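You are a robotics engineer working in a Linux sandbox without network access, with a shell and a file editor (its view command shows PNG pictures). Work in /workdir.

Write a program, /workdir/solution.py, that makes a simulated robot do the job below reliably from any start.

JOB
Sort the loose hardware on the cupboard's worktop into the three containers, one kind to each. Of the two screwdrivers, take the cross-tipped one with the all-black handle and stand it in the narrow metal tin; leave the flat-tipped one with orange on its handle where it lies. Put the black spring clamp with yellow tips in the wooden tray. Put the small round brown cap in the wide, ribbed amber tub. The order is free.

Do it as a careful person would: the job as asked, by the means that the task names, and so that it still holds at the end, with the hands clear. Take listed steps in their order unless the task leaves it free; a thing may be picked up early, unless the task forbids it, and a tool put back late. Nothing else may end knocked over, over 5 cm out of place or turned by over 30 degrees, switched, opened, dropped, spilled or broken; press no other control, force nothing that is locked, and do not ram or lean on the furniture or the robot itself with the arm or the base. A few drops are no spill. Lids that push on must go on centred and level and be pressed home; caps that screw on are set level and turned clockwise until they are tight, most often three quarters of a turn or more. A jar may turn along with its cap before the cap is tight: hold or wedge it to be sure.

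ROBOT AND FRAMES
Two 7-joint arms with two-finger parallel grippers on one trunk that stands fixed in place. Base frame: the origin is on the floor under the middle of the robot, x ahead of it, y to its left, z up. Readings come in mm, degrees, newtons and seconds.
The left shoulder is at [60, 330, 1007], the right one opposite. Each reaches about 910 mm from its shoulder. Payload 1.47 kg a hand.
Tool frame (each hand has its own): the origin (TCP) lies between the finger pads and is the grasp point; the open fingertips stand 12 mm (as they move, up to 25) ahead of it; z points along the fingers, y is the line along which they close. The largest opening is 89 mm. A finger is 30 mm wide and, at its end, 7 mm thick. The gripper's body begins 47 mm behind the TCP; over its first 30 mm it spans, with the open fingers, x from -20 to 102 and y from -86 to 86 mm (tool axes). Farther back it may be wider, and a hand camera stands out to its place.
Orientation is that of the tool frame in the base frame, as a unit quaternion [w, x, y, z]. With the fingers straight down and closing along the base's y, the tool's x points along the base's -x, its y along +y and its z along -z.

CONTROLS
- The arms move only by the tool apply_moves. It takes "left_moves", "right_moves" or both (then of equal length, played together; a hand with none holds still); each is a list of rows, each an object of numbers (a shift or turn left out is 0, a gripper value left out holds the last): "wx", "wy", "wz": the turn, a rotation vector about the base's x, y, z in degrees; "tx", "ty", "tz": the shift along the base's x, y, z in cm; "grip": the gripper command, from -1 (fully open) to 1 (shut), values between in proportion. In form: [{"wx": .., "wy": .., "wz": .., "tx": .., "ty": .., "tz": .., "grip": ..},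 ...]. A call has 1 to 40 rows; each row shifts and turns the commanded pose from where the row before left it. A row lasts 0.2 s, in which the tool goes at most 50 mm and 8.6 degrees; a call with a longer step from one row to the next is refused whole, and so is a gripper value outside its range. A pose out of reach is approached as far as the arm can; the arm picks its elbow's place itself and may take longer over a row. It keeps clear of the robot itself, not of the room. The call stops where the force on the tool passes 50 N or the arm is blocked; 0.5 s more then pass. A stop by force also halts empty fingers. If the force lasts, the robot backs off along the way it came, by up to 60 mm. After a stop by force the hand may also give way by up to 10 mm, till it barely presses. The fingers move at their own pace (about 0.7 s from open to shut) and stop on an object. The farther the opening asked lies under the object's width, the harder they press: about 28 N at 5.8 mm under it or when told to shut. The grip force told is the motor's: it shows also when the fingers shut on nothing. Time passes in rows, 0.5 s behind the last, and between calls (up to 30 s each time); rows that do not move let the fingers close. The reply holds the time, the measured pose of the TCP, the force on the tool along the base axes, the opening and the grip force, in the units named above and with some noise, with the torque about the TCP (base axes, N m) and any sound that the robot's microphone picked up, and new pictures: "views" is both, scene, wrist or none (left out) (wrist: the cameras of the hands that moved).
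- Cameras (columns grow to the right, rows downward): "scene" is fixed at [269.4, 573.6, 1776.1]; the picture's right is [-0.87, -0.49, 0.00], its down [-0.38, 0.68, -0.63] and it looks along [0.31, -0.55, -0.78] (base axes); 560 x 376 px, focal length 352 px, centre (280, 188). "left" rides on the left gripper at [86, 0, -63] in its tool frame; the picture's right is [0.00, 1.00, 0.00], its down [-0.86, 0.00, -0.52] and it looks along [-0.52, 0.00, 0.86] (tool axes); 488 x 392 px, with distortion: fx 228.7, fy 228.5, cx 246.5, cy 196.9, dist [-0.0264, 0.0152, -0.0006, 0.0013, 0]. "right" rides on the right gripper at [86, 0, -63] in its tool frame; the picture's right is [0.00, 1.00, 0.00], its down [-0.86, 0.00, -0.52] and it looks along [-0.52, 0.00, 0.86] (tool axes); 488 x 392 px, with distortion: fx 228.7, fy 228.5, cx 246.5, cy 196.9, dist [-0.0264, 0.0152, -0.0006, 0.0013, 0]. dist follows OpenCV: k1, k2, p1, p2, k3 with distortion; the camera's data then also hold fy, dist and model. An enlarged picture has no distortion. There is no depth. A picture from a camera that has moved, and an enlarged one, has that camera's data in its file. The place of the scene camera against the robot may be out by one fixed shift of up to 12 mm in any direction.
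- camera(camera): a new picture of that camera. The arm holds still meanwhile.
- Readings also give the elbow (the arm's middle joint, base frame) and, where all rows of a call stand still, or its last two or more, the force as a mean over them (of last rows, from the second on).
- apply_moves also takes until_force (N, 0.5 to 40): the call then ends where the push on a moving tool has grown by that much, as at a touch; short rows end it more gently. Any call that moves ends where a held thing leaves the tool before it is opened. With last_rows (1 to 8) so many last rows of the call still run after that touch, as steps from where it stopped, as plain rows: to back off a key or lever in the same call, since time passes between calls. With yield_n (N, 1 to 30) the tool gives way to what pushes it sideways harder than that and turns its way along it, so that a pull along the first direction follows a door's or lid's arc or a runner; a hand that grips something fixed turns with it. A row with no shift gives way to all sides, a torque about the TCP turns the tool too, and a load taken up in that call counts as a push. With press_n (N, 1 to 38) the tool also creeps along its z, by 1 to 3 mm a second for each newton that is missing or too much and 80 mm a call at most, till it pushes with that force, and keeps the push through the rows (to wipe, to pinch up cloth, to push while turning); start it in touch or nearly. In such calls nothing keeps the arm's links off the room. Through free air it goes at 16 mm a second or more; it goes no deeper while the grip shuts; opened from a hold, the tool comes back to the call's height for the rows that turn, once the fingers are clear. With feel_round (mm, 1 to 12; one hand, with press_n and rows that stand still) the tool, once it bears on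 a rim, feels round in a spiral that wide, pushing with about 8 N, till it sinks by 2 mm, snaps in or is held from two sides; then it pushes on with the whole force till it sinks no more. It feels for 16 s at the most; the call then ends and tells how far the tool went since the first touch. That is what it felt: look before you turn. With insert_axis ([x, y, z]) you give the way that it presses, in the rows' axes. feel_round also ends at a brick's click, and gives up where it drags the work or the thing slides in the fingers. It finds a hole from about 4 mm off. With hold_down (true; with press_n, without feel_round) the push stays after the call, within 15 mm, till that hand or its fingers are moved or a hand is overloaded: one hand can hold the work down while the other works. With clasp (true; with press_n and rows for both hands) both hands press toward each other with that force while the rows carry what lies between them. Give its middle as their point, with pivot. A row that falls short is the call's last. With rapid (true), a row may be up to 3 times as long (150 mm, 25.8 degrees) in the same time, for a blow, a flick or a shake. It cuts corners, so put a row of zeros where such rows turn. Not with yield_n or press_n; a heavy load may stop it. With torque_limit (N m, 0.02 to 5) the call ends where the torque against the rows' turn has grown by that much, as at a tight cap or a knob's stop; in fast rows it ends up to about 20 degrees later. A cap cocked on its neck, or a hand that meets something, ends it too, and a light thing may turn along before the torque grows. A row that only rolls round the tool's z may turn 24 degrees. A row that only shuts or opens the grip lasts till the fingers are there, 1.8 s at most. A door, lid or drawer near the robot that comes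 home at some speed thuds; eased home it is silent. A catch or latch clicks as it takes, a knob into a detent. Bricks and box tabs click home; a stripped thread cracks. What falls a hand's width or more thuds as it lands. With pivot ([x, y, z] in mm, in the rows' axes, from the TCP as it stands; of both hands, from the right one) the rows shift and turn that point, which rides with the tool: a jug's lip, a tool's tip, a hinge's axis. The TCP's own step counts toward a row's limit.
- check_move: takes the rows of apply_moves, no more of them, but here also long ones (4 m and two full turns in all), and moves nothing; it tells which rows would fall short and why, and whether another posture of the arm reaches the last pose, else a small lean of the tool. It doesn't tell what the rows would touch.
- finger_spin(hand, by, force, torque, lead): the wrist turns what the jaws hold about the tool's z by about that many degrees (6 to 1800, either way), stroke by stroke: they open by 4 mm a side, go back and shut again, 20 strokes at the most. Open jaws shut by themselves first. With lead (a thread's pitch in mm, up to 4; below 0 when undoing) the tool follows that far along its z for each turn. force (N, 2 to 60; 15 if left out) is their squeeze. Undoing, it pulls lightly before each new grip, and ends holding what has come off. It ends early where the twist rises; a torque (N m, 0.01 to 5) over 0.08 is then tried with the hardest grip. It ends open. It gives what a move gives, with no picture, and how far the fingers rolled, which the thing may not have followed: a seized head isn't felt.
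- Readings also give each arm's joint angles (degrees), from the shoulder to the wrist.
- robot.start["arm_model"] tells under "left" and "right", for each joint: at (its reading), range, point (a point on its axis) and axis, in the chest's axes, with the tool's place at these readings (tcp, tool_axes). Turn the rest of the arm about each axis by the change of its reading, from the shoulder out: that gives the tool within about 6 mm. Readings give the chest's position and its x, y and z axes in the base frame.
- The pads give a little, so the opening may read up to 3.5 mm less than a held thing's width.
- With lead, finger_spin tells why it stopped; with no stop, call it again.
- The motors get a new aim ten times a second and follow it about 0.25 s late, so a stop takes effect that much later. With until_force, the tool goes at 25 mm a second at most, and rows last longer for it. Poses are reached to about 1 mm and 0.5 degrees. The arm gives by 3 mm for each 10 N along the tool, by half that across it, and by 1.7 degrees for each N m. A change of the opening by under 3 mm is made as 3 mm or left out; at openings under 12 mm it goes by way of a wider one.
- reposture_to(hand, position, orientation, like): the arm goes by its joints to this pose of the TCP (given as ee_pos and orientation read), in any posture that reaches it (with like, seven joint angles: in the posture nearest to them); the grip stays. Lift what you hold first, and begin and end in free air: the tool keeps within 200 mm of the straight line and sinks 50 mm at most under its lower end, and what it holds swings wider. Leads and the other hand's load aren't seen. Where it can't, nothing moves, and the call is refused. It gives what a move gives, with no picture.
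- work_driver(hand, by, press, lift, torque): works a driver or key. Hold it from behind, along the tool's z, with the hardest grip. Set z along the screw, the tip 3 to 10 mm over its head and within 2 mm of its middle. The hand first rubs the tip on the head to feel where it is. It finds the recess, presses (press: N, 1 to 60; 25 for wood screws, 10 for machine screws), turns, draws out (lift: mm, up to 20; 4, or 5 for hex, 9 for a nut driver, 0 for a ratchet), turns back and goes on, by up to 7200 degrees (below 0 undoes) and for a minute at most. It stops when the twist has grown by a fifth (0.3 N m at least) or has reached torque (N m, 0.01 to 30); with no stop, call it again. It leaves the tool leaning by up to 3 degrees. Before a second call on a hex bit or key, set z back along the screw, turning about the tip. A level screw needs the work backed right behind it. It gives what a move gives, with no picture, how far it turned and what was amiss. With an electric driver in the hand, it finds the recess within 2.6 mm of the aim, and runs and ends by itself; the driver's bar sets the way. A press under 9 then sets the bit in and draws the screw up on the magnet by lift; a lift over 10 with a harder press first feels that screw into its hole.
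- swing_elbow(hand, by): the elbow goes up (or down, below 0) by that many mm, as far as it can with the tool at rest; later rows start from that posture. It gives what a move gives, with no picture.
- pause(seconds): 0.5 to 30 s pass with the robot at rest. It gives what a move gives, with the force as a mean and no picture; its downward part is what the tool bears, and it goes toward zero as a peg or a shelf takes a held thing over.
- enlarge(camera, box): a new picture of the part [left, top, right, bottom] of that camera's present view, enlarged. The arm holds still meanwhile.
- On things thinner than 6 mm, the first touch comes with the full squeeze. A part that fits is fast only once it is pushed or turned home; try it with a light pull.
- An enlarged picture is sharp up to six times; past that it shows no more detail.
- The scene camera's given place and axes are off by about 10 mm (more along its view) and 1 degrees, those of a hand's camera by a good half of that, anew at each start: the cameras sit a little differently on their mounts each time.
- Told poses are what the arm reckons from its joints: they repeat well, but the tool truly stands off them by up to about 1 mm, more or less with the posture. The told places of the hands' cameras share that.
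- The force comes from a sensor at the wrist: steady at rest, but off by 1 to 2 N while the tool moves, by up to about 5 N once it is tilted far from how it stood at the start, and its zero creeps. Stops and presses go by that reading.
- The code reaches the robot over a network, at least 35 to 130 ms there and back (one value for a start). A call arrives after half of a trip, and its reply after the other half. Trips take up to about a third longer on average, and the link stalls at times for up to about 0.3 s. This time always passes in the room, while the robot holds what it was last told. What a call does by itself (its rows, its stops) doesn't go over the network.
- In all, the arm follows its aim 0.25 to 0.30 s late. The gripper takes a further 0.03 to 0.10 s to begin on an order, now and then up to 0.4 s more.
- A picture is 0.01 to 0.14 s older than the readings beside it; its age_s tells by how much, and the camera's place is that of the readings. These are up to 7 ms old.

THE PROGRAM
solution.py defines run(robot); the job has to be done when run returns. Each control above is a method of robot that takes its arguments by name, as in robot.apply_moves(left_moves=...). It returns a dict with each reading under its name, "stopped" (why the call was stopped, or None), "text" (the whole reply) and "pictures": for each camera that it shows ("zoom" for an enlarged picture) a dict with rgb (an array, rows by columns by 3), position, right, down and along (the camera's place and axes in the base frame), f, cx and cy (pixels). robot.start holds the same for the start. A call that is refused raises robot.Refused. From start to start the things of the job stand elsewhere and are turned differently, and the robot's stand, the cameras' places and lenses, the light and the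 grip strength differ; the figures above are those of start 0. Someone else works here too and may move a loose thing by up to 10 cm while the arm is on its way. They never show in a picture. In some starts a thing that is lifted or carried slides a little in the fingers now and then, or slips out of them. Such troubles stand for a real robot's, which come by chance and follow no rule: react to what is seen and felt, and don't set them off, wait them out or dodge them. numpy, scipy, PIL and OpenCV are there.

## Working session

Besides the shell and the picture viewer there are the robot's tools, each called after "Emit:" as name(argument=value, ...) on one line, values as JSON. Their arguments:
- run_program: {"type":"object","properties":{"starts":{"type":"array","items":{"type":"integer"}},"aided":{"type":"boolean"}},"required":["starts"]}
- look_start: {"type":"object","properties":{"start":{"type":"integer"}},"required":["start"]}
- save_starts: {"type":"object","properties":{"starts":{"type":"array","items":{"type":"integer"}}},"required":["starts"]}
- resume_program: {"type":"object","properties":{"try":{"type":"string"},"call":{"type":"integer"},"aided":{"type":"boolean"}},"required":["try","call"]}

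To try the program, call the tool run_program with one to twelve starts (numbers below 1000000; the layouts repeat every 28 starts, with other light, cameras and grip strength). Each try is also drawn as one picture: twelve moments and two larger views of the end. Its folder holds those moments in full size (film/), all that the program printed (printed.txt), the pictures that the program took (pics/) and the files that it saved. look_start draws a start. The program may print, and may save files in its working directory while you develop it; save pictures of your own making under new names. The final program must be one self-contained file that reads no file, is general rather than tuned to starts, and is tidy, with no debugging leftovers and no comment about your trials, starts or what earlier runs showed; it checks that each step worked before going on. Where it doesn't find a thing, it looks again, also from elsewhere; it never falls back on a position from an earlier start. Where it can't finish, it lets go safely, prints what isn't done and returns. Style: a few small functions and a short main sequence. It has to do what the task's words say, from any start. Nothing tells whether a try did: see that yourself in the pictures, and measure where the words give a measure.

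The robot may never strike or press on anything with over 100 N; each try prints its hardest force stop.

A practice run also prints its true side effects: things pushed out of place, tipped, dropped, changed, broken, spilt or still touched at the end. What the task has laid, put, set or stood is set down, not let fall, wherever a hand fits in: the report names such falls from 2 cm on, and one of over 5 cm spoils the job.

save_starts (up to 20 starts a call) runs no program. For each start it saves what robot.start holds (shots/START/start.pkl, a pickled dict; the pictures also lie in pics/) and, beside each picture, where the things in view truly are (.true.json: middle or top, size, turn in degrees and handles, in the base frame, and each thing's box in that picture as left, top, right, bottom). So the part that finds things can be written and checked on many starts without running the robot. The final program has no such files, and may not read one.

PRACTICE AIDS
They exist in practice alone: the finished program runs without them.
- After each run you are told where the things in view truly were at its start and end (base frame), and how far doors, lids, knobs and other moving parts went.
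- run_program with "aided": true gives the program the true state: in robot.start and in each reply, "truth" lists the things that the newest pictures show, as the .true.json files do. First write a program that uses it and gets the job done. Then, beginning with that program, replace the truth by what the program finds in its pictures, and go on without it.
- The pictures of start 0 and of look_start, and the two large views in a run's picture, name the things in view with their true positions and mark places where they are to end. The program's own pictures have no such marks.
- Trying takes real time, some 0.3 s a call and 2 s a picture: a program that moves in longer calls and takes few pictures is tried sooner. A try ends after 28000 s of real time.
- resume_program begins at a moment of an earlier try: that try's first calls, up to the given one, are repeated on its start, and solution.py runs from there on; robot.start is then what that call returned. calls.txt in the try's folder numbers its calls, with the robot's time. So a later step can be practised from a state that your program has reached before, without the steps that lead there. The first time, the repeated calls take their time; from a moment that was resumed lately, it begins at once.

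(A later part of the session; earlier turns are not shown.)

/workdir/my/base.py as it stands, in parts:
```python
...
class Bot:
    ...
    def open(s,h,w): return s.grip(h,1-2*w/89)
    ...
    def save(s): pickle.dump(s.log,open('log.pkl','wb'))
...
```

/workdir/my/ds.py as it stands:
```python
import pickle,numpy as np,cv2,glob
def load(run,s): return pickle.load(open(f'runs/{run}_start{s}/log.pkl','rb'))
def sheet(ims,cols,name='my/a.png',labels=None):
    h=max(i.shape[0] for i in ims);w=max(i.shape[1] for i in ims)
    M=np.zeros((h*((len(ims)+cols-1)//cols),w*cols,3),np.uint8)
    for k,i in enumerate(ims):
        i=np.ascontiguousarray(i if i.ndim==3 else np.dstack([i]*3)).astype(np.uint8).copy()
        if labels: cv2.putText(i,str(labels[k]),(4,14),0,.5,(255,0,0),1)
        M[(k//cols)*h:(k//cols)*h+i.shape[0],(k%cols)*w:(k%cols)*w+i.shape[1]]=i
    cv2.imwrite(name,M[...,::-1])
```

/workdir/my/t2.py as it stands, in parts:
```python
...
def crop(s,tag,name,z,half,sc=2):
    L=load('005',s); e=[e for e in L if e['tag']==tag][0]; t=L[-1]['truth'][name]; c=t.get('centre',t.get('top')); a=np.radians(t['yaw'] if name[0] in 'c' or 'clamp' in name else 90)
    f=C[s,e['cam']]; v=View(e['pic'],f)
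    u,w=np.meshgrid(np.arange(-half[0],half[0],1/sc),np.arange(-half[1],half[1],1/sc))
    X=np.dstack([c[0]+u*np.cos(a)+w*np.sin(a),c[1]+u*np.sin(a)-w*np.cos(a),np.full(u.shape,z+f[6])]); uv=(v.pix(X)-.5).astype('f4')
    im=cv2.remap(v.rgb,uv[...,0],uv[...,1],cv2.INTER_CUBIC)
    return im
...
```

View /workdir/my/ends020.png

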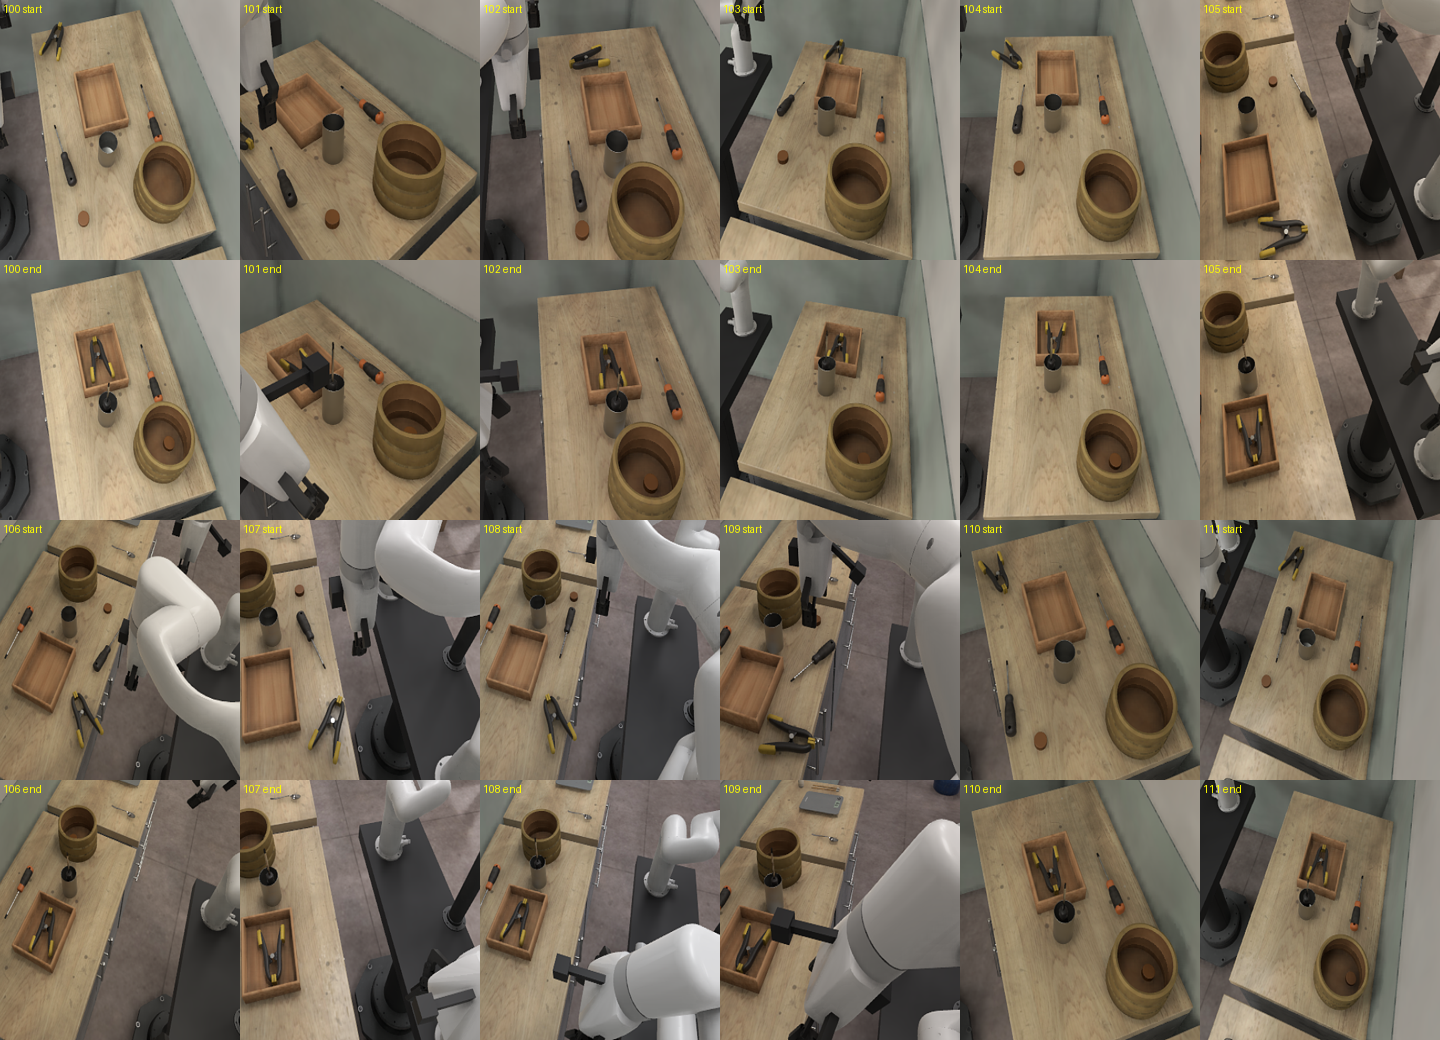

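```bash
cd /workdir && cat my/pick.py; ls runs/020_start104/pics | head -5; ls runs/020_start104/pics | wc -l; grep -c enlarge runs/020_start104/calls.txt; for s in 104 108; do awk '{printf "%s%s ", substr($4,1,1), ($4=="enlarge"? ++n : "")}' runs/020_start$s/calls.txt | tr -d ' ' | sed 's/ca/m/g' | cut -c40-; echo; done
```

```text
import sys,re;sys.path.insert(0,'my')
from ds import *
def pics_before(run,s,pat):
    out=[];last=None
    for l in open(f'runs/{run}_start{s}/trace.txt'):
        m=re.match(r'#\d+ pic (\d+)',l)
        if m: last=int(m[1])
        if re.search(pat,l) and last not in out: out.append(last)
    return out
000_left.json
000_left.png
000_right.json
000_right.png
000_scene.json
148
71
e11ae12aae13marmae14me15arme16me17me18me19arme20me21me22me23arme24me25me26me27me28me29mme30ae31aae32mme33e34maaaaararmae35me36arme37me38mme39ae40aamarmae41me42arme43me44me45me46rme47me48me49me50me51me52mme53ae54aamme55e56maaaaaararmae57me58arme59me60mme61aaarme62me63me64me65mme66ae67aammae68e69maaaaaaararme70me71ar

e11ae12aae13mme14e15maaaaaararmae16me17arme18me19mme20ae21aamme22e23maaaaaararmae24me25arme26me27mme28aaarmae29me30arme31me32cccmme33ae34aamme35e36maaaaaaararme37me38ar
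```

```bash
cd /workdir && python3 - <<'E'
from PIL import Image, ImageDraw
import glob,re
def zooms(s): return sorted(glob.glob(f'runs/020_start{s}/pics/*zoom*.png'))
def order(s):
    return ''.join(l.split()[3][0] for l in open(f'runs/020_start{s}/calls.txt'))
print(len(zooms(104)),zooms(104)[:1])
items=[(104,32),(104,33),(104,40),(104,50),(104,61),(104,63),(108,28),(108,30)]
for s,first in ((101,2),(102,0),(105,0),(107,0)):
    o=order(s); m=[x for x in re.finditer('caeaear',o)][0]
    n=o[:m.end()].count('e'); items+=[(s,n-1),(s,n)]
W=Image.new('RGB',(4*340,4*273))
for k,(s,n) in enumerate(items):
    im=Image.open(zooms(s)[n-1]).convert('RGB').resize((340,273)); ImageDraw.Draw(im).text((3,3),f'{s} pic {n}',fill=(255,0,0)); W.paste(im,(k%4*340,k//4*273))
W.save('my/ev020.png')
E
```

```text
71 ['runs/020_start104/pics/006_zoom.png']
```

View /workdir/my/ev020.png

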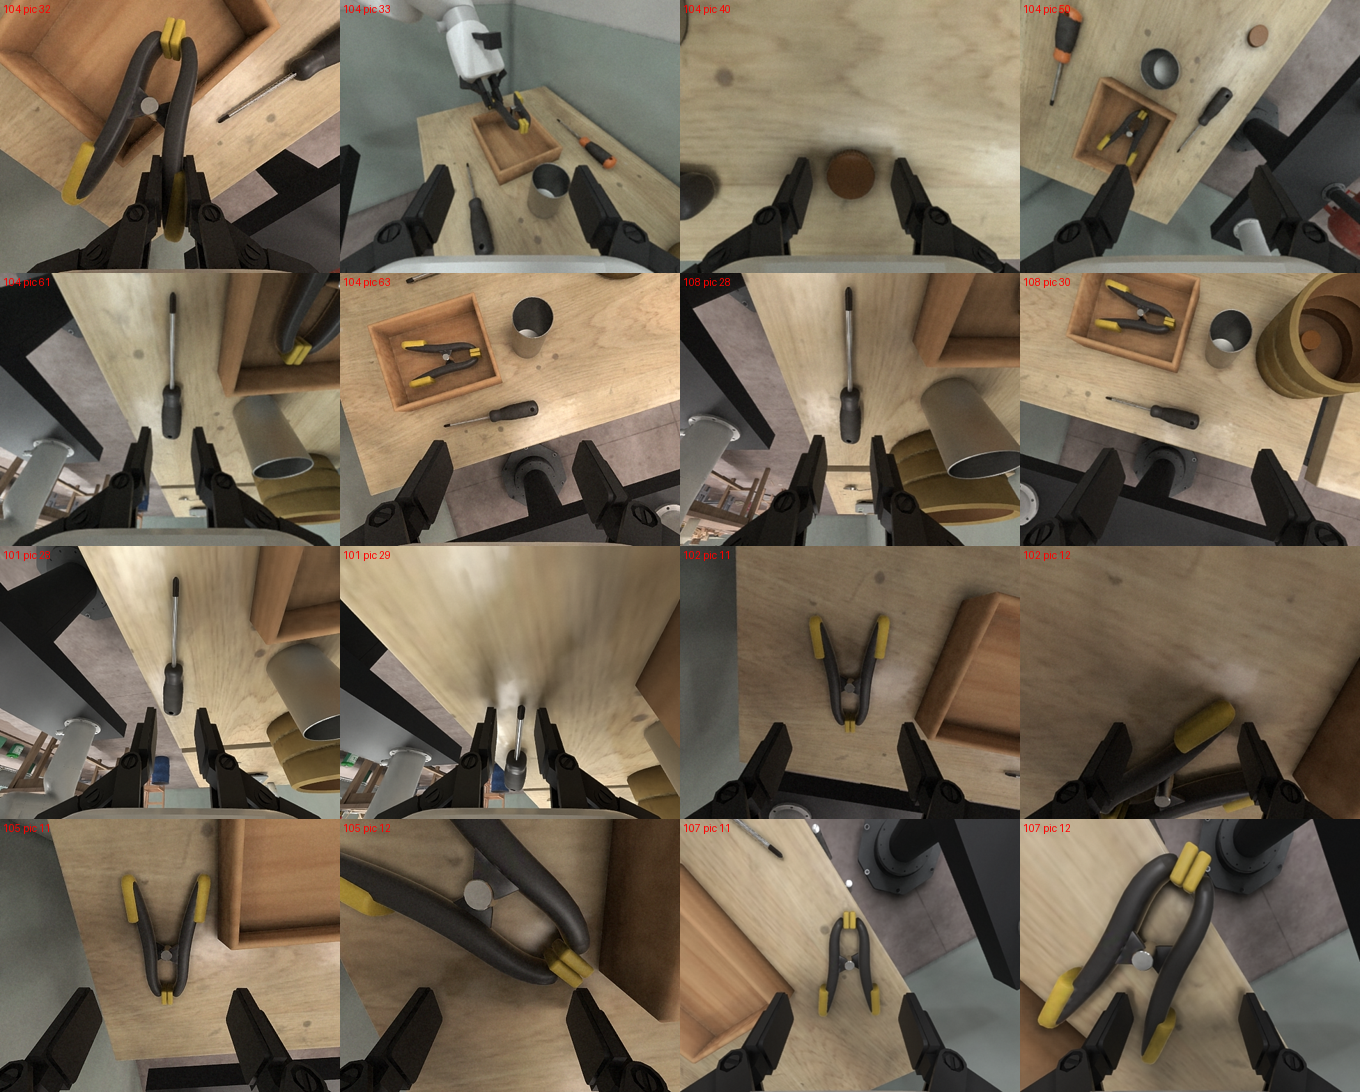

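Emit:
run_program(starts=[112,113,114,115,116,117,118,119], aided=false)

```text
start 112: the program ran to its end; ended at 532 s after 359 calls; force stops 0; side effects: none; picture: runs/021_start112/film.png
truly, at the start (base frame, mm): cross screwdriver middle [529.0, -65.0, 865.0], turned 90.0 degrees; swab tin top [690.0, -90.0, 853.0], turned 90.0 degrees; spring clamp middle [516.0, 336.0, 863.0], turned 85.0 degrees; wooden tray top [710.0, 90.0, 858.0], turned 88.0 degrees; lid middle [570.0, -240.0, 858.0], turned 90.0 degrees; wax tub top [819.0, -264.0, 862.0], turned 98.0 degrees; swab tin middle [690.0, -90.0, 900.0], turned 90.0 degrees
truly, at the end (base frame, mm): cross screwdriver middle [685.0, -90.0, 955.0], turned 147.0 degrees; swab tin top [691.0, -91.0, 853.0], turned 90.0 degrees; spring clamp middle [731.0, 98.0, 871.0], turned -77.0 degrees; wooden tray top [710.0, 90.0, 858.0], turned 88.0 degrees; lid middle [862.0, -257.0, 870.0], turned 95.0 degrees; wax tub top [819.0, -263.0, 862.0], turned 99.0 degrees
truly, parts that move: right glue cupboard door turns from 0 (shut) to 108 (open) degrees: 0 at the start, 0 to 0 on the way, 0 at the end

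start 113: the program ran to its end; ended at 238 s after 155 calls; force stops 0; side effects: none; picture: runs/021_start113/film.png
truly, at the start (base frame, mm): cross screwdriver middle [558.0, 53.0, 865.0], turned -68.0 degrees; swab tin top [716.0, 0.0, 853.0], turned 90.0 degrees; spring clamp middle [503.0, 362.0, 863.0], turned -105.0 degrees; wooden tray top [736.0, 180.0, 858.0], turned 88.0 degrees; lid middle [596.0, -150.0, 858.0], turned 90.0 degrees; wax tub top [756.0, -227.0, 862.0], turned -4.0 degrees
truly, at the end (base frame, mm): cross screwdriver middle [712.0, 4.0, 955.0], turned 154.0 degrees; swab tin top [716.0, 0.0, 853.0], turned 90.0 degrees; spring clamp middle [706.0, 179.0, 871.0], turned 102.0 degrees; wooden tray top [736.0, 180.0, 858.0], turned 88.0 degrees; lid middle [780.0, -223.0, 870.0], turned 84.0 degrees; wax tub top [758.0, -227.0, 862.0], turned -4.0 degrees; teaspoon middle [550.0, -500.0, 857.0], turned 170.0 degrees
truly, parts that move: left glue cupboard door turns from 0 (shut) to 108 (open) degrees: 0 at the start, 0 to 0 on the way, 0 at the end

start 114: the program ran to its end; ended at 256 s after 155 calls; force stops 0; side effects: none; picture: runs/021_start114/film.png
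truly, at the start (base frame, mm): cross screwdriver middle [460.0, -65.0, 865.0], turned 153.0 degrees; swab tin top [625.0, -50.0, 853.0], turned 90.0 degrees; spring clamp middle [435.0, 229.0, 863.0], turned -69.0 degrees; wooden tray top [645.0, 130.0, 858.0], turned 88.0 degrees; lid middle [505.0, -200.0, 858.0], turned 90.0 degrees; wooden tray middle [645.0, 130.0, 875.0], turned 90.0 degrees; swab tin middle [625.0, -50.0, 900.0], turned 90.0 degrees
truly, at the end (base frame, mm): cross screwdriver middle [623.0, -49.0, 955.0], turned -152.0 degrees; swab tin top [624.0, -50.0, 853.0], turned 90.0 degrees; spring clamp middle [656.0, 133.0, 871.0], turned -91.0 degrees; wooden tray top [645.0, 130.0, 858.0], turned 88.0 degrees; lid middle [811.0, -250.0, 870.0], turned 96.0 degrees; wax tub top [788.0, -251.0, 862.0], turned -87.0 degrees; teaspoon middle [500.0, -550.0, 857.0], turned 170.0 degrees
truly, parts that move: left glue cupboard door turns from 0 (shut) to 108 (open) degrees: 0 at the start, 0 to 0 on the way, 0 at the end; right glue cupboard door turns from 0 (shut) to 108 (open) degrees: 0 at the start, 0 to 0 on the way, 0 at the end

start 115: the program ran to its end; ended at 282 s after 179 calls; force stops 0; side effects: none; picture: runs/021_start115/film.png
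truly, at the start (base frame, mm): cross screwdriver middle [510.0, 55.0, 865.0], turned 90.0 degrees; swab tin top [640.0, 35.0, 853.0], turned 90.0 degrees; spring clamp middle [547.0, 383.0, 863.0], turned -4.0 degrees; wooden tray top [660.0, 215.0, 858.0], turned 88.0 degrees; lid middle [520.0, -115.0, 858.0], turned 90.0 degrees; wax tub top [782.0, -232.0, 862.0], turned 134.0 degrees; swab tin middle [640.0, 35.0, 900.0], turned 90.0 degrees
truly, at the end (base frame, mm): cross screwdriver middle [633.0, 38.0, 955.0], turned 157.0 degrees; swab tin top [639.0, 36.0, 853.0], turned 90.0 degrees; spring clamp middle [672.0, 221.0, 871.0], turned -89.0 degrees; wooden tray top [660.0, 215.0, 858.0], turned 88.0 degrees; lid middle [806.0, -227.0, 870.0], turned 83.0 degrees; wax tub top [783.0, -232.0, 862.0], turned 134.0 degrees; teaspoon middle [550.0, -500.0, 857.0], turned 170.0 degrees
truly, parts that move: right glue cupboard door turns from 0 (shut) to 108 (open) degrees: 0 at the start, 0 to 0 on the way, 0 at the end

start 116: the program ran to its end; ended at 300 s after 195 calls; force stops 0; side effects: none; picture: runs/021_start116/film.png
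truly, at the start (base frame, mm): cross screwdriver middle [460.0, -107.0, 865.0], turned 90.0 degrees; swab tin top [590.0, -127.0, 853.0], turned 90.0 degrees; spring clamp middle [461.0, 138.0, 863.0], turned 78.0 degrees; wooden tray top [610.0, 53.0, 858.0], turned 88.0 degrees; lid middle [470.0, -277.0, 858.0], turned 90.0 degrees; wax tub top [786.0, -281.0, 862.0], turned 67.0 degrees; swab tin middle [590.0, -127.0, 900.0], turned 90.0 degrees; wooden tray middle [610.0, 53.0, 875.0], turned 90.0 degrees
truly, at the end (base frame, mm): cross screwdriver middle [584.0, -127.0, 955.0], turned -158.0 degrees; swab tin top [590.0, -127.0, 853.0], turned 90.0 degrees; spring clamp middle [577.0, 60.0, 871.0], turned 90.0 degrees; wooden tray top [610.0, 53.0, 858.0], turned 88.0 degrees; lid middle [810.0, -279.0, 870.0], turned 94.0 degrees; wax tub top [787.0, -281.0, 862.0], turned 67.0 degrees; teaspoon middle [500.0, -550.0, 857.0], turned 170.0 degrees
truly, parts that move: left glue cupboard door turns from 0 (shut) to 108 (open) degrees: 0 at the start, 0 to 0 on the way, 0 at the end; right glue cupboard door turns from 0 (shut) to 108 (open) degrees: 0 at the start, 0 to 0 on the way, 0 at the end

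start 117: the program ran to its end; ended at 252 s after 156 calls; force stops 0; side effects: none; picture: runs/021_start117/film.png
truly, at the start (base frame, mm): cross screwdriver middle [529.0, -17.0, 865.0], turned -80.0 degrees; swab tin top [690.0, -64.0, 853.0], turned 90.0 degrees; spring clamp middle [600.0, 382.0, 863.0], turned -46.0 degrees; wooden tray top [710.0, 116.0, 858.0], turned 88.0 degrees; lid middle [570.0, -214.0, 858.0], turned 90.0 degrees; swab tin middle [690.0, -64.0, 900.0], turned 90.0 degrees
truly, at the end (base frame, mm): cross screwdriver middle [682.0, -65.0, 955.0], turned -156.0 degrees; swab tin top [690.0, -64.0, 853.0], turned 90.0 degrees; spring clamp middle [720.0, 118.0, 871.0], turned -91.0 degrees; wooden tray top [710.0, 116.0, 858.0], turned 88.0 degrees; lid middle [844.0, -242.0, 870.0], turned 97.0 degrees; teaspoon middle [600.0, -500.0, 857.0], turned 170.0 degrees
truly, parts that move: right glue cupboard door turns from 0 (shut) to 108 (open) degrees: 0 at the start, 0 to 0 on the way, 0 at the end

start 118: the program ran to its end; ended at 232 s after 161 calls; force stops 0; side effects: none; picture: runs/021_start118/film.png
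truly, at the start (base frame, mm): cross screwdriver middle [450.0, -180.0, 865.0], turned 95.0 degrees; swab tin top [654.0, -50.0, 853.0], turned 90.0 degrees; spring clamp middle [494.0, 262.0, 863.0], turned 148.0 degrees; wooden tray top [674.0, 130.0, 858.0], turned 88.0 degrees; lid middle [534.0, -200.0, 858.0], turned 90.0 degrees; swab tin middle [654.0, -50.0, 900.0], turned 90.0 degrees; wooden tray middle [674.0, 130.0, 875.0], turned 90.0 degrees
truly, at the end (base frame, mm): cross screwdriver middle [642.0, -48.0, 955.0], turned -153.0 degrees; swab tin top [653.0, -50.0, 853.0], turned 90.0 degrees; spring clamp middle [642.0, 136.0, 871.0], turned 90.0 degrees; wooden tray top [674.0, 130.0, 858.0], turned 88.0 degrees; lid middle [750.0, -271.0, 870.0], turned 95.0 degrees; teaspoon middle [500.0, -550.0, 857.0], turned 170.0 degrees
truly, parts that move: left glue cupboard door turns from 0 (shut) to 108 (open) degrees: 0 at the start, 0 to 0 on the way, 0 at the end; right glue cupboard door turns from 0 (shut) to 108 (open) degrees: 0 at the start, 0 to 0 on the way, 0 at the end

start 119: the program ran to its end; ended at 245 s after 156 calls; force stops 0; side effects: none; picture: runs/021_start119/film.png
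truly, at the start (base frame, mm): cross screwdriver middle [396.0, -206.0, 865.0], turned 96.0 degrees; swab tin top [590.0, -152.0, 853.0], turned 90.0 degrees; spring clamp middle [532.0, 208.0, 863.0], turned 4.0 degrees; wooden tray top [610.0, 28.0, 858.0], turned 88.0 degrees; lid middle [470.0, -302.0, 858.0], turned 90.0 degrees; wax tub top [630.0, -312.0, 862.0], turned 90.0 degrees; amber glue tub middle [630.0, -312.0, 907.0], turned 90.0 degrees; swab tin middle [590.0, -152.0, 900.0], turned 90.0 degrees; wooden tray middle [610.0, 28.0, 875.0], turned 90.0 degrees; teaspoon middle [500.0, -550.0, 857.0], turned 170.0 degrees
truly, at the end (base frame, mm): cross screwdriver middle [584.0, -154.0, 955.0], turned -160.0 degrees; swab tin top [590.0, -152.0, 853.0], turned 90.0 degrees; spring clamp middle [632.0, 29.0, 871.0], turned -90.0 degrees; wooden tray top [610.0, 28.0, 858.0], turned 88.0 degrees; lid middle [653.0, -314.0, 870.0], turned 47.0 degrees; wax tub top [631.0, -313.0, 862.0], turned 90.0 degrees; teaspoon middle [500.0, -550.0, 857.0], turned 170.0 degrees; amber glue tub middle [631.0, -313.0, 907.0], turned 90.0 degrees
truly, parts that move: right glue cupboard door turns from 0 (shut) to 108 (open) degrees: 0 at the start, 0 to 0 on the way, 0 at the end
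```

Emit:
run_program(starts=[120,121,122,123,124,125,126,127], aided=false)

```text
start 120: the program ran to its end; ended at 253 s after 155 calls; force stops 0; side effects: none; picture: runs/022_start120/film.png
truly, at the start (base frame, mm): cross screwdriver middle [517.0, 77.0, 865.0], turned 79.0 degrees; swab tin top [640.0, 42.0, 853.0], turned 90.0 degrees; spring clamp middle [463.0, 283.0, 864.0], turned -89.0 degrees; wooden tray top [660.0, 222.0, 858.0], turned 88.0 degrees; lid middle [520.0, -108.0, 858.0], turned 90.0 degrees; swab tin middle [640.0, 42.0, 900.0], turned 90.0 degrees
truly, at the end (base frame, mm): cross screwdriver middle [631.0, 43.0, 955.0], turned 156.0 degrees; swab tin top [640.0, 42.0, 853.0], turned 90.0 degrees; spring clamp middle [671.0, 223.0, 871.0], turned -90.0 degrees; wooden tray top [660.0, 222.0, 858.0], turned 88.0 degrees; lid middle [824.0, -149.0, 870.0], turned 91.0 degrees; teaspoon middle [550.0, -550.0, 857.0], turned 170.0 degrees
truly, parts that move: left glue cupboard door turns from 0 (shut) to 108 (open) degrees: 0 at the start, 0 to 0 on the way, 0 at the end; right glue cupboard door turns from 0 (shut) to 108 (open) degrees: 0 at the start, 0 to 0 on the way, 0 at the end

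start 121: the program ran to its end; ended at 253 s after 167 calls; force stops 0; side effects: none; picture: runs/022_start121/film.png
truly, at the start (base frame, mm): cross screwdriver middle [510.0, 79.0, 865.0], turned 90.0 degrees; swab tin top [640.0, 59.0, 853.0], turned 90.0 degrees; spring clamp middle [479.0, 318.0, 863.0], turned 126.0 degrees; wooden tray top [660.0, 239.0, 858.0], turned 88.0 degrees; lid middle [520.0, -91.0, 858.0], turned 90.0 degrees; swab tin middle [640.0, 59.0, 900.0], turned 90.0 degrees; wooden tray middle [660.0, 239.0, 875.0], turned 90.0 degrees
truly, at the end (base frame, mm): cross screwdriver middle [633.0, 63.0, 955.0], turned 156.0 degrees; swab tin top [641.0, 59.0, 853.0], turned 90.0 degrees; spring clamp middle [630.0, 243.0, 871.0], turned 90.0 degrees; wooden tray top [660.0, 239.0, 858.0], turned 88.0 degrees; lid middle [864.0, -212.0, 870.0], turned 83.0 degrees; teaspoon middle [550.0, -500.0, 857.0], turned 170.0 degrees
truly, parts that move: left glue cupboard door turns from 0 (shut) to 108 (open) degrees: 0 at the start, 0 to 0 on the way, 0 at the end; right glue cupboard door turns from 0 (shut) to 108 (open) degrees: 0 at the start, 0 to 0 on the way, 0 at the end

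start 122: the program ran to its end; ended at 245 s after 155 calls; force stops 0; side effects: none; picture: runs/022_start122/film.png
truly, at the start (base frame, mm): cross screwdriver middle [547.0, -251.0, 865.0], turned 82.0 degrees; swab tin top [750.0, -100.0, 853.0], turned 90.0 degrees; spring clamp middle [678.0, 299.0, 863.0], turned 9.0 degrees; wooden tray top [770.0, 80.0, 858.0], turned 88.0 degrees; lid middle [630.0, -250.0, 858.0], turned 90.0 degrees
truly, at the end (base frame, mm): cross screwdriver middle [743.0, -100.0, 955.0], turned -160.0 degrees; swab tin top [750.0, -100.0, 853.0], turned 90.0 degrees; spring clamp middle [792.0, 88.0, 871.0], turned -77.0 degrees; wooden tray top [770.0, 80.0, 858.0], turned 88.0 degrees; lid middle [804.0, -258.0, 870.0], turned 95.0 degrees; wax tub top [768.0, -263.0, 862.0], turned -7.0 degrees
truly, parts that move: right glue cupboard door turns from 0 (shut) to 108 (open) degrees: 0 at the start, 0 to 0 on the way, 0 at the end

start 123: the program ran to its end; ended at 264 s after 181 calls; force stops 0; side effects: none; picture: runs/022_start123/film.png
truly, at the start (base frame, mm): cross screwdriver middle [463.0, 48.0, 865.0], turned 83.0 degrees; swab tin top [590.0, -36.0, 853.0], turned 90.0 degrees; spring clamp middle [438.0, 316.0, 864.0], turned -163.0 degrees; wooden tray top [610.0, 144.0, 858.0], turned 88.0 degrees; lid middle [470.0, -186.0, 858.0], turned 90.0 degrees; wax tub top [800.0, -341.0, 862.0], turned 57.0 degrees; wooden tray middle [610.0, 144.0, 875.0], turned 90.0 degrees; swab tin middle [590.0, -36.0, 900.0], turned 90.0 degrees
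truly, at the end (base frame, mm): cross screwdriver middle [580.0, -38.0, 955.0], turned -150.0 degrees; swab tin top [590.0, -36.0, 853.0], turned 90.0 degrees; spring clamp middle [583.0, 149.0, 871.0], turned 90.0 degrees; wooden tray top [610.0, 144.0, 858.0], turned 88.0 degrees; lid middle [829.0, -338.0, 870.0], turned 90.0 degrees; wax tub top [801.0, -340.0, 862.0], turned 57.0 degrees; teaspoon middle [500.0, -600.0, 857.0], turned 170.0 degrees
truly, parts that move: right glue cupboard door turns from 0 (shut) to 108 (open) degrees: 0 at the start, 0 to 0 on the way, 0 at the end; left glue cupboard door turns from 0 (shut) to 108 (open) degrees: 0 at the start, 0 to 0 on the way, 0 at the end

start 124: the program ran to its end; ended at 264 s after 182 calls; force stops 0; side effects: none; picture: runs/022_start124/film.png
truly, at the start (base frame, mm): cross screwdriver middle [460.0, -10.0, 865.0], turned -99.0 degrees; swab tin top [643.0, -50.0, 853.0], turned 90.0 degrees; spring clamp middle [420.0, 271.0, 864.0], turned -62.0 degrees; wooden tray top [663.0, 130.0, 858.0], turned 88.0 degrees; lid middle [523.0, -200.0, 858.0], turned 90.0 degrees; swab tin middle [643.0, -50.0, 900.0], turned 90.0 degrees
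truly, at the end (base frame, mm): cross screwdriver middle [635.0, -47.0, 955.0], turned 147.0 degrees; swab tin top [643.0, -48.0, 853.0], turned 90.0 degrees; spring clamp middle [678.0, 132.0, 871.0], turned -90.0 degrees; wooden tray top [663.0, 130.0, 858.0], turned 88.0 degrees; lid middle [791.0, -290.0, 870.0], turned 93.0 degrees; teaspoon middle [500.0, -550.0, 857.0], turned 170.0 degrees
truly, parts that move: left glue cupboard door turns from 0 (shut) to 108 (open) degrees: 0 at the start, 0 to 0 on the way, 0 at the end; right glue cupboard door turns from 0 (shut) to 108 (open) degrees: 0 at the start, 0 to 0 on the way, 0 at the end

start 125: the program ran to its end; ended at 244 s after 157 calls; force stops 0; side effects: none; picture: runs/022_start125/film.png
truly, at the start (base frame, mm): cross screwdriver middle [484.0, -94.0, 865.0], turned -120.0 degrees; swab tin top [640.0, -111.0, 853.0], turned 90.0 degrees; spring clamp middle [479.0, 261.0, 863.0], turned 31.0 degrees; wooden tray top [660.0, 69.0, 858.0], turned 88.0 degrees; lid middle [520.0, -261.0, 858.0], turned 90.0 degrees; wax tub top [781.0, -287.0, 862.0], turned 4.0 degrees; wooden tray middle [660.0, 69.0, 875.0], turned 90.0 degrees
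truly, at the end (base frame, mm): cross screwdriver middle [632.0, -113.0, 955.0], turned -158.0 degrees; swab tin top [640.0, -111.0, 853.0], turned 90.0 degrees; spring clamp middle [685.0, 68.0, 871.0], turned -90.0 degrees; wooden tray top [660.0, 69.0, 858.0], turned 88.0 degrees; lid middle [806.0, -285.0, 870.0], turned 94.0 degrees; wax tub top [782.0, -287.0, 862.0], turned 4.0 degrees; teaspoon middle [550.0, -550.0, 857.0], turned 170.0 degrees
truly, parts that move: left glue cupboard door turns from 0 (shut) to 108 (open) degrees: 0 at the start, 0 to 0 on the way, 0 at the end; right glue cupboard door turns from 0 (shut) to 108 (open) degrees: 0 at the start, 0 to 0 on the way, 0 at the end

start 126: the program ran to its end; ended at 238 s after 157 calls; force stops 0; side effects: none; picture: runs/022_start126/film.png
truly, at the start (base frame, mm): cross screwdriver middle [460.0, 24.0, 865.0], turned 90.0 degrees; swab tin top [590.0, 4.0, 853.0], turned 90.0 degrees; spring clamp middle [560.0, 358.0, 863.0], turned -160.0 degrees; wooden tray top [610.0, 184.0, 858.0], turned 88.0 degrees; lid middle [470.0, -146.0, 858.0], turned 90.0 degrees; wax tub top [754.0, -250.0, 862.0], turned 69.0 degrees; swab tin middle [590.0, 4.0, 900.0], turned 90.0 degrees; wooden tray middle [610.0, 184.0, 875.0], turned 90.0 degrees
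truly, at the end (base frame, mm): cross screwdriver middle [583.0, 7.0, 955.0], turned 149.0 degrees; swab tin top [590.0, 4.0, 853.0], turned 90.0 degrees; spring clamp middle [586.0, 187.0, 871.0], turned 91.0 degrees; wooden tray top [610.0, 184.0, 858.0], turned 88.0 degrees; lid middle [779.0, -248.0, 870.0], turned 97.0 degrees; wax tub top [755.0, -250.0, 862.0], turned 69.0 degrees; teaspoon middle [500.0, -550.0, 857.0], turned 170.0 degrees
truly, parts that move: right glue cupboard door turns from 0 (shut) to 108 (open) degrees: 0 at the start, 0 to 0 on the way, 0 at the end

start 127: the program ran to its end; ended at 234 s after 155 calls; force stops 0; side effects: none; picture: runs/022_start127/film.png
truly, at the start (base frame, mm): cross screwdriver middle [483.0, 24.0, 865.0], turned -72.0 degrees; swab tin top [640.0, 7.0, 853.0], turned 90.0 degrees; spring clamp middle [531.0, 385.0, 863.0], turned 4.0 degrees; wooden tray top [660.0, 187.0, 858.0], turned 88.0 degrees; lid middle [520.0, -143.0, 858.0], turned 90.0 degrees
truly, at the end (base frame, mm): cross screwdriver middle [631.0, 11.0, 955.0], turned 152.0 degrees; swab tin top [639.0, 8.0, 853.0], turned 90.0 degrees; spring clamp middle [671.0, 188.0, 871.0], turned -90.0 degrees; wooden tray top [660.0, 187.0, 858.0], turned 88.0 degrees; lid middle [768.0, -166.0, 870.0], turned 88.0 degrees; wax tub top [744.0, -172.0, 862.0], turned -171.0 degrees; teaspoon middle [550.0, -550.0, 857.0], turned 170.0 degrees
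truly, parts that move: right glue cupboard door turns from 0 (shut) to 108 (open) degrees: 0 at the start, 0 to 0 on the way, 0 at the end
```

```bash
cd /workdir && cat runs/02[12]_start*/printed.txt | wc -c; for s in 112 115 116 118 121 123 124; do echo -n "$s: "; awk '{printf "%s%s ", substr($4,1,1), ($4=="enlarge"? ++n : "")}' runs/02[12]_start$s/calls.txt | tr -d ' ' | sed 's/ca/m/g' | cut -c36-; done
```

```text
0
112: 10mme11aae12armae13me14me15me16mme17ae18aae19mme20e21mme22e23maaaaaararmae24me25arme26me27mme28ae29aamme30e31maaaaaararmae32me33arme34me35mme36ae37aamarmae38me39arme40me41me42me43arme44me45me46me47me48me49me50me51me52me53mme54ae55aamaaaarmae56me57arme58me59me60me61rme62me63me64me65me66me67mme68ae69aaaarmae70me71arme72me73me74me75arme76me77me78me79me80me81mme82ae83aamme84e85maaaaaaararmae86me87ar
115: 10mme11ae12aae13mme14e15maaaaaararmae16me17arme18me19mme20ae21aamme22e23maaaaaararmae24me25arme26me27ccmme28aaarmae29me30me31me32mme33ae34aamme35e36maaaaaaararmae37me38ar
116: 10me11me12me13me14mme15aaarmae16me17me18me19me20me21mme22ae23aae24mme25e26maaaaaararmae27me28arme29me30mme31ae32aamme33e34maaaaaararmae35me36arme37me38mme39ae40aamme41e42maaaaaaararmae43me44ar
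118: 10mme11ae12aae13mme14e15maaaaaararmae16me17arme18me19mme20ae21aamme22e23maaaaaararmae24me25arme26me27mme28ae29aamme30e31mme32e33maaaaaaararmae34me35ar
121: 10me11me12me13me14mme15ae16aae17mme18e19maaaaaararmae20me21arme22me23mme24ae25aamme26e27maaaaaararmae28me29arme30me31mme32ae33aamme34e35maaaaaaararmae36me37ar
123: 10mme11ae12aae13mme14e15maaaaaararmae16me17arme18me19mme20ae21aamme22e23maaaaaararmae24me25arme26me27ccmme28ae29armae30me31arme32me33mme34ae35aamme36e37maaaaaaararmae38me39ar
124: 10mme11ae12aae13mme14e15maaaaaararmae16me17arme18me19mme20ae21aamme22e23maaaaaararmae24me25arme26me27ccccmme28ae29armae30me31arme32me33mme34ae35aamme36e37maaaaaaararme38me39ar
```

View /workdir/runs/021_start112/film.png

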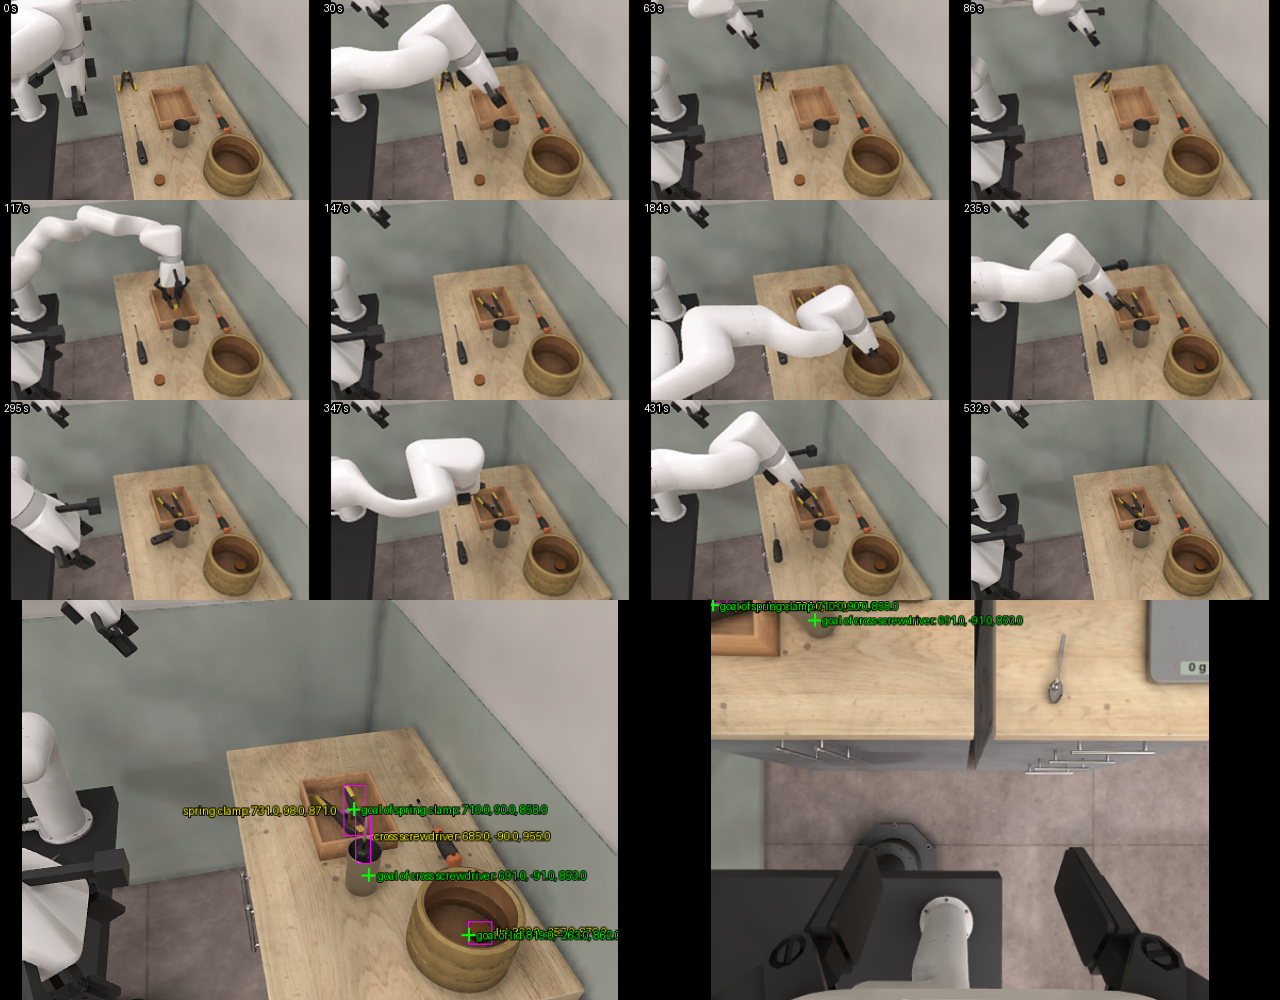

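```bash
cd /workdir && python3 - <<'E'
from PIL import Image, ImageDraw
import glob
def d(s): return glob.glob(f'runs/02[012]_start{s}')[0]
def zooms(s): return sorted(glob.glob(d(s)+'/pics/*zoom*.png'))
items=[(112,39),(112,67),(112,69),(112,71),(115,28),(115,30),(116,15),(116,17),(121,10),(121,14),(123,29),(124,29)]
W=Image.new('RGB',(4*340,3*273))
for k,(s,n) in enumerate(items):
    im=Image.open(zooms(s)[n-1]).convert('RGB').resize((340,273)); ImageDraw.Draw(im).text((3,3),f'{s} pic {n}',fill=(255,0,0)); W.paste(im,(k%4*340,k//4*273))
W.save('my/ev021.png')
def after(s,n,k=7):
    L=[l.split() for l in open(d(s)+'/calls.txt')]; i=[j for j,l in enumerate(L) if l[3]=='enlarge'][n-1]
    print(s,n,[(L[j][0],L[j][3][0],round(float(L[j][1])-float(L[j-1][1]),1)) for j in range(i+1,i+k)])
after(112,69);after(112,83);after(112,37);after(112,12,4);after(104,40)
E
```

```text
112 69 [('278', 'a', 1.3), ('279', 'a', 1.0), ('280', 'a', 1.0), ('281', 'a', 1.6), ('282', 'r', 2.6), ('283', 'c', 0.2)]
112 83 [('331', 'a', 1.3), ('332', 'a', 1.0), ('333', 'c', 0.2), ('334', 'a', 4.8), ('335', 'c', 0.1), ('336', 'a', 3.6)]
112 37 [('156', 'a', 1.3), ('157', 'a', 1.0), ('158', 'c', 0.2), ('159', 'a', 4.4), ('160', 'a', 1.3), ('161', 'r', 2.2)]
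112 12 [('45', 'a', 2.9), ('46', 'r', 3.5), ('47', 'c', 0.1)]
104 40 [('154', 'a', 1.2), ('155', 'a', 1.0), ('156', 'c', 0.1), ('157', 'a', 0.4), ('158', 'a', 1.8), ('159', 'r', 1.9)]
```

View /workdir/my/ev021.png

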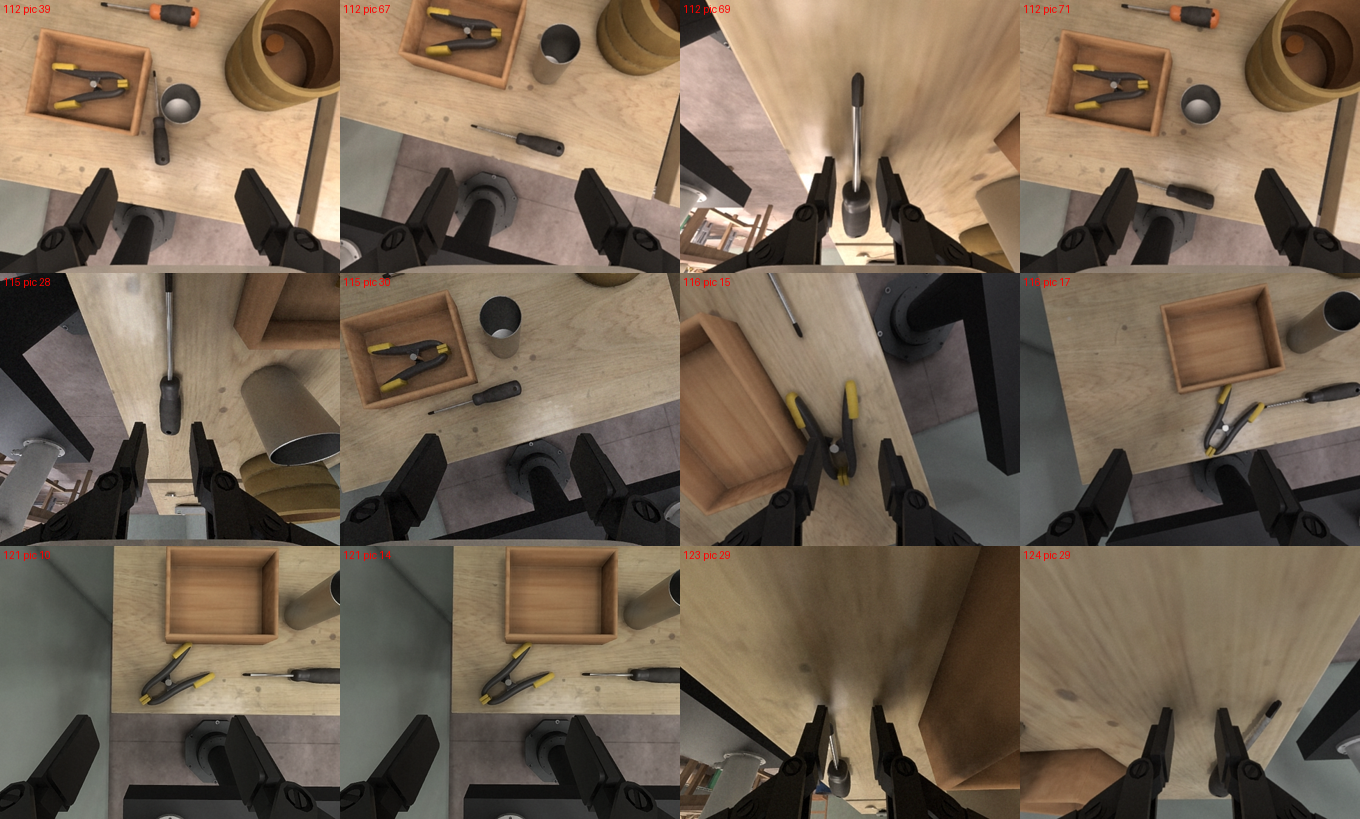

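```bash
cd /workdir && python3 - <<'E'
from PIL import Image, ImageDraw
import glob
def d(s): return glob.glob(f'runs/02[012]_start{s}')[0]
S=[101,105,106,107]+list(range(112,128))
W=Image.new('RGB',(5*300,4*215))
for k,s in enumerate(S):
    im=Image.open(sorted(glob.glob(d(s)+'/pics/*zoom*.png'))[-1]).convert('RGB'); w,h=im.size
    im=im.crop((int(.08*w),0,w,int(.82*h))).resize((300,215)); ImageDraw.Draw(im).text((3,3),str(s),fill=(255,0,0)); W.paste(im,(k%5*300,k//5*215))
W.save('my/ends021.png')
import re
seq=lambda s:re.sub('c+a','m',''.join(l.split()[3][0] for l in open(d(s)+'/calls.txt')))
for s in (103,109,110,111,113,114,117,119,120,122,125,126,127): print(s,seq(s).replace('mae','me')==seq(100).replace('mae','me'),end='; ')
E
echo; cmp solution.py runs/022_start127/solution.py && cmp solution.py runs/020_start100/solution.py && echo same; grep -nE "open\(|pickle|truth|DEBUG|sleep" solution.py
```

```text
103 True; 109 True; 110 True; 111 True; 113 True; 114 True; 117 True; 119 False; 120 True; 122 True; 125 True; 126 True; 127 True; 
same
```

View /workdir/my/ends021.png

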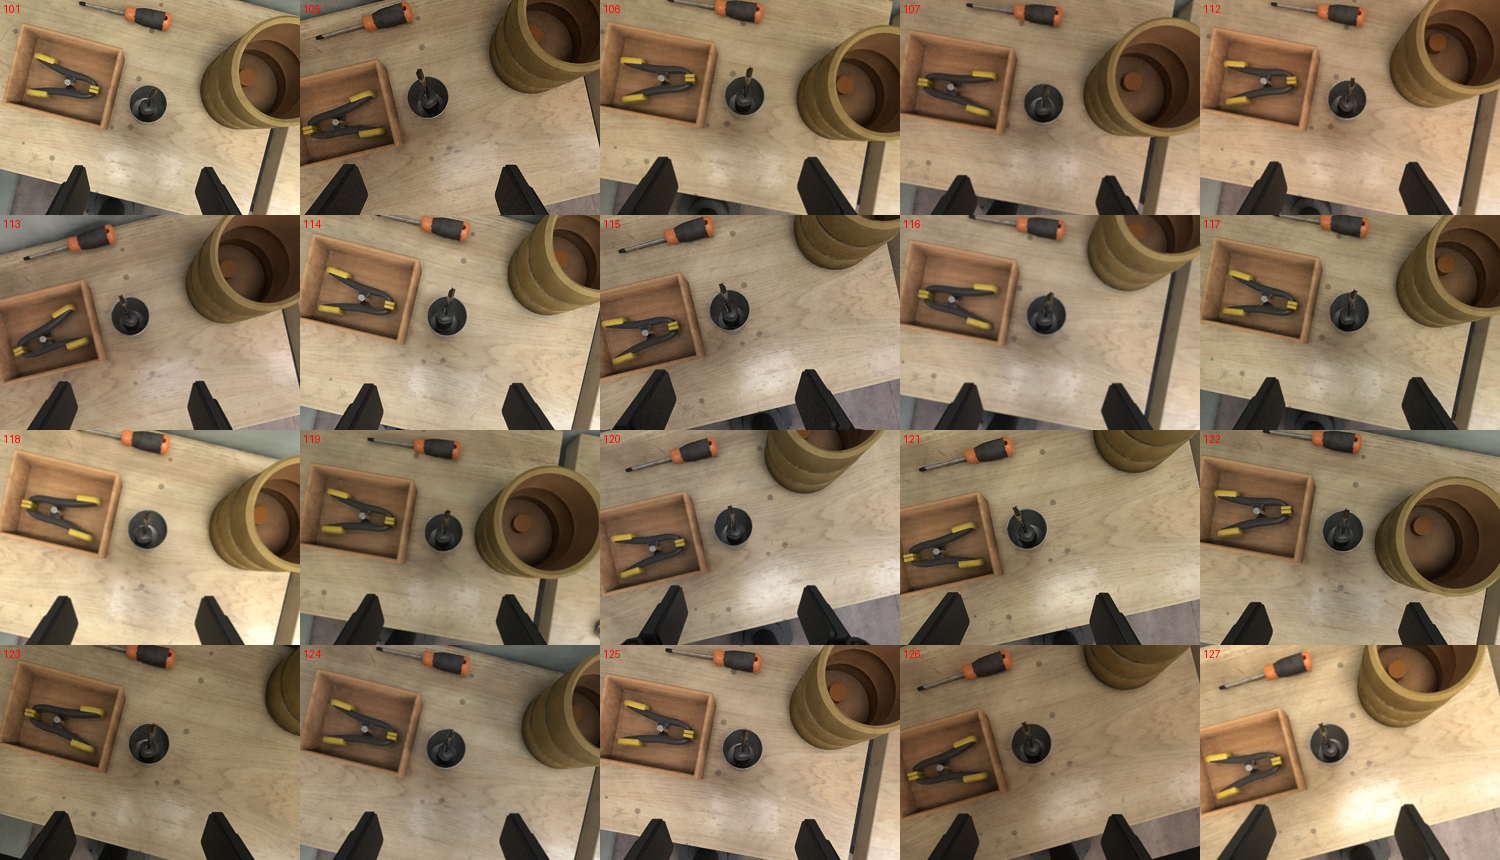

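```bash
cd /workdir && for s in 119 113; do awk '{printf "%s", substr($4,1,1)}' runs/021_start$s/calls.txt | sed 's/ca/m/g' | cut -c24-; echo; done; rm -rf __pycache__; ls
```

```text
ememmeaaeaaemmeemaaaaaararmaemearmememmeaeaammeemaaaaaararmaemearmememmeaeaammeemaaaaaaararmaemear

ememmeaeaaemmeemaaaaaararmaemearmememmeaeaammeemaaaaaararmaemearmememmeaeaammeemaaaaaaararmaemear

my
pics
runs
shots
solution.py
src
start0
```

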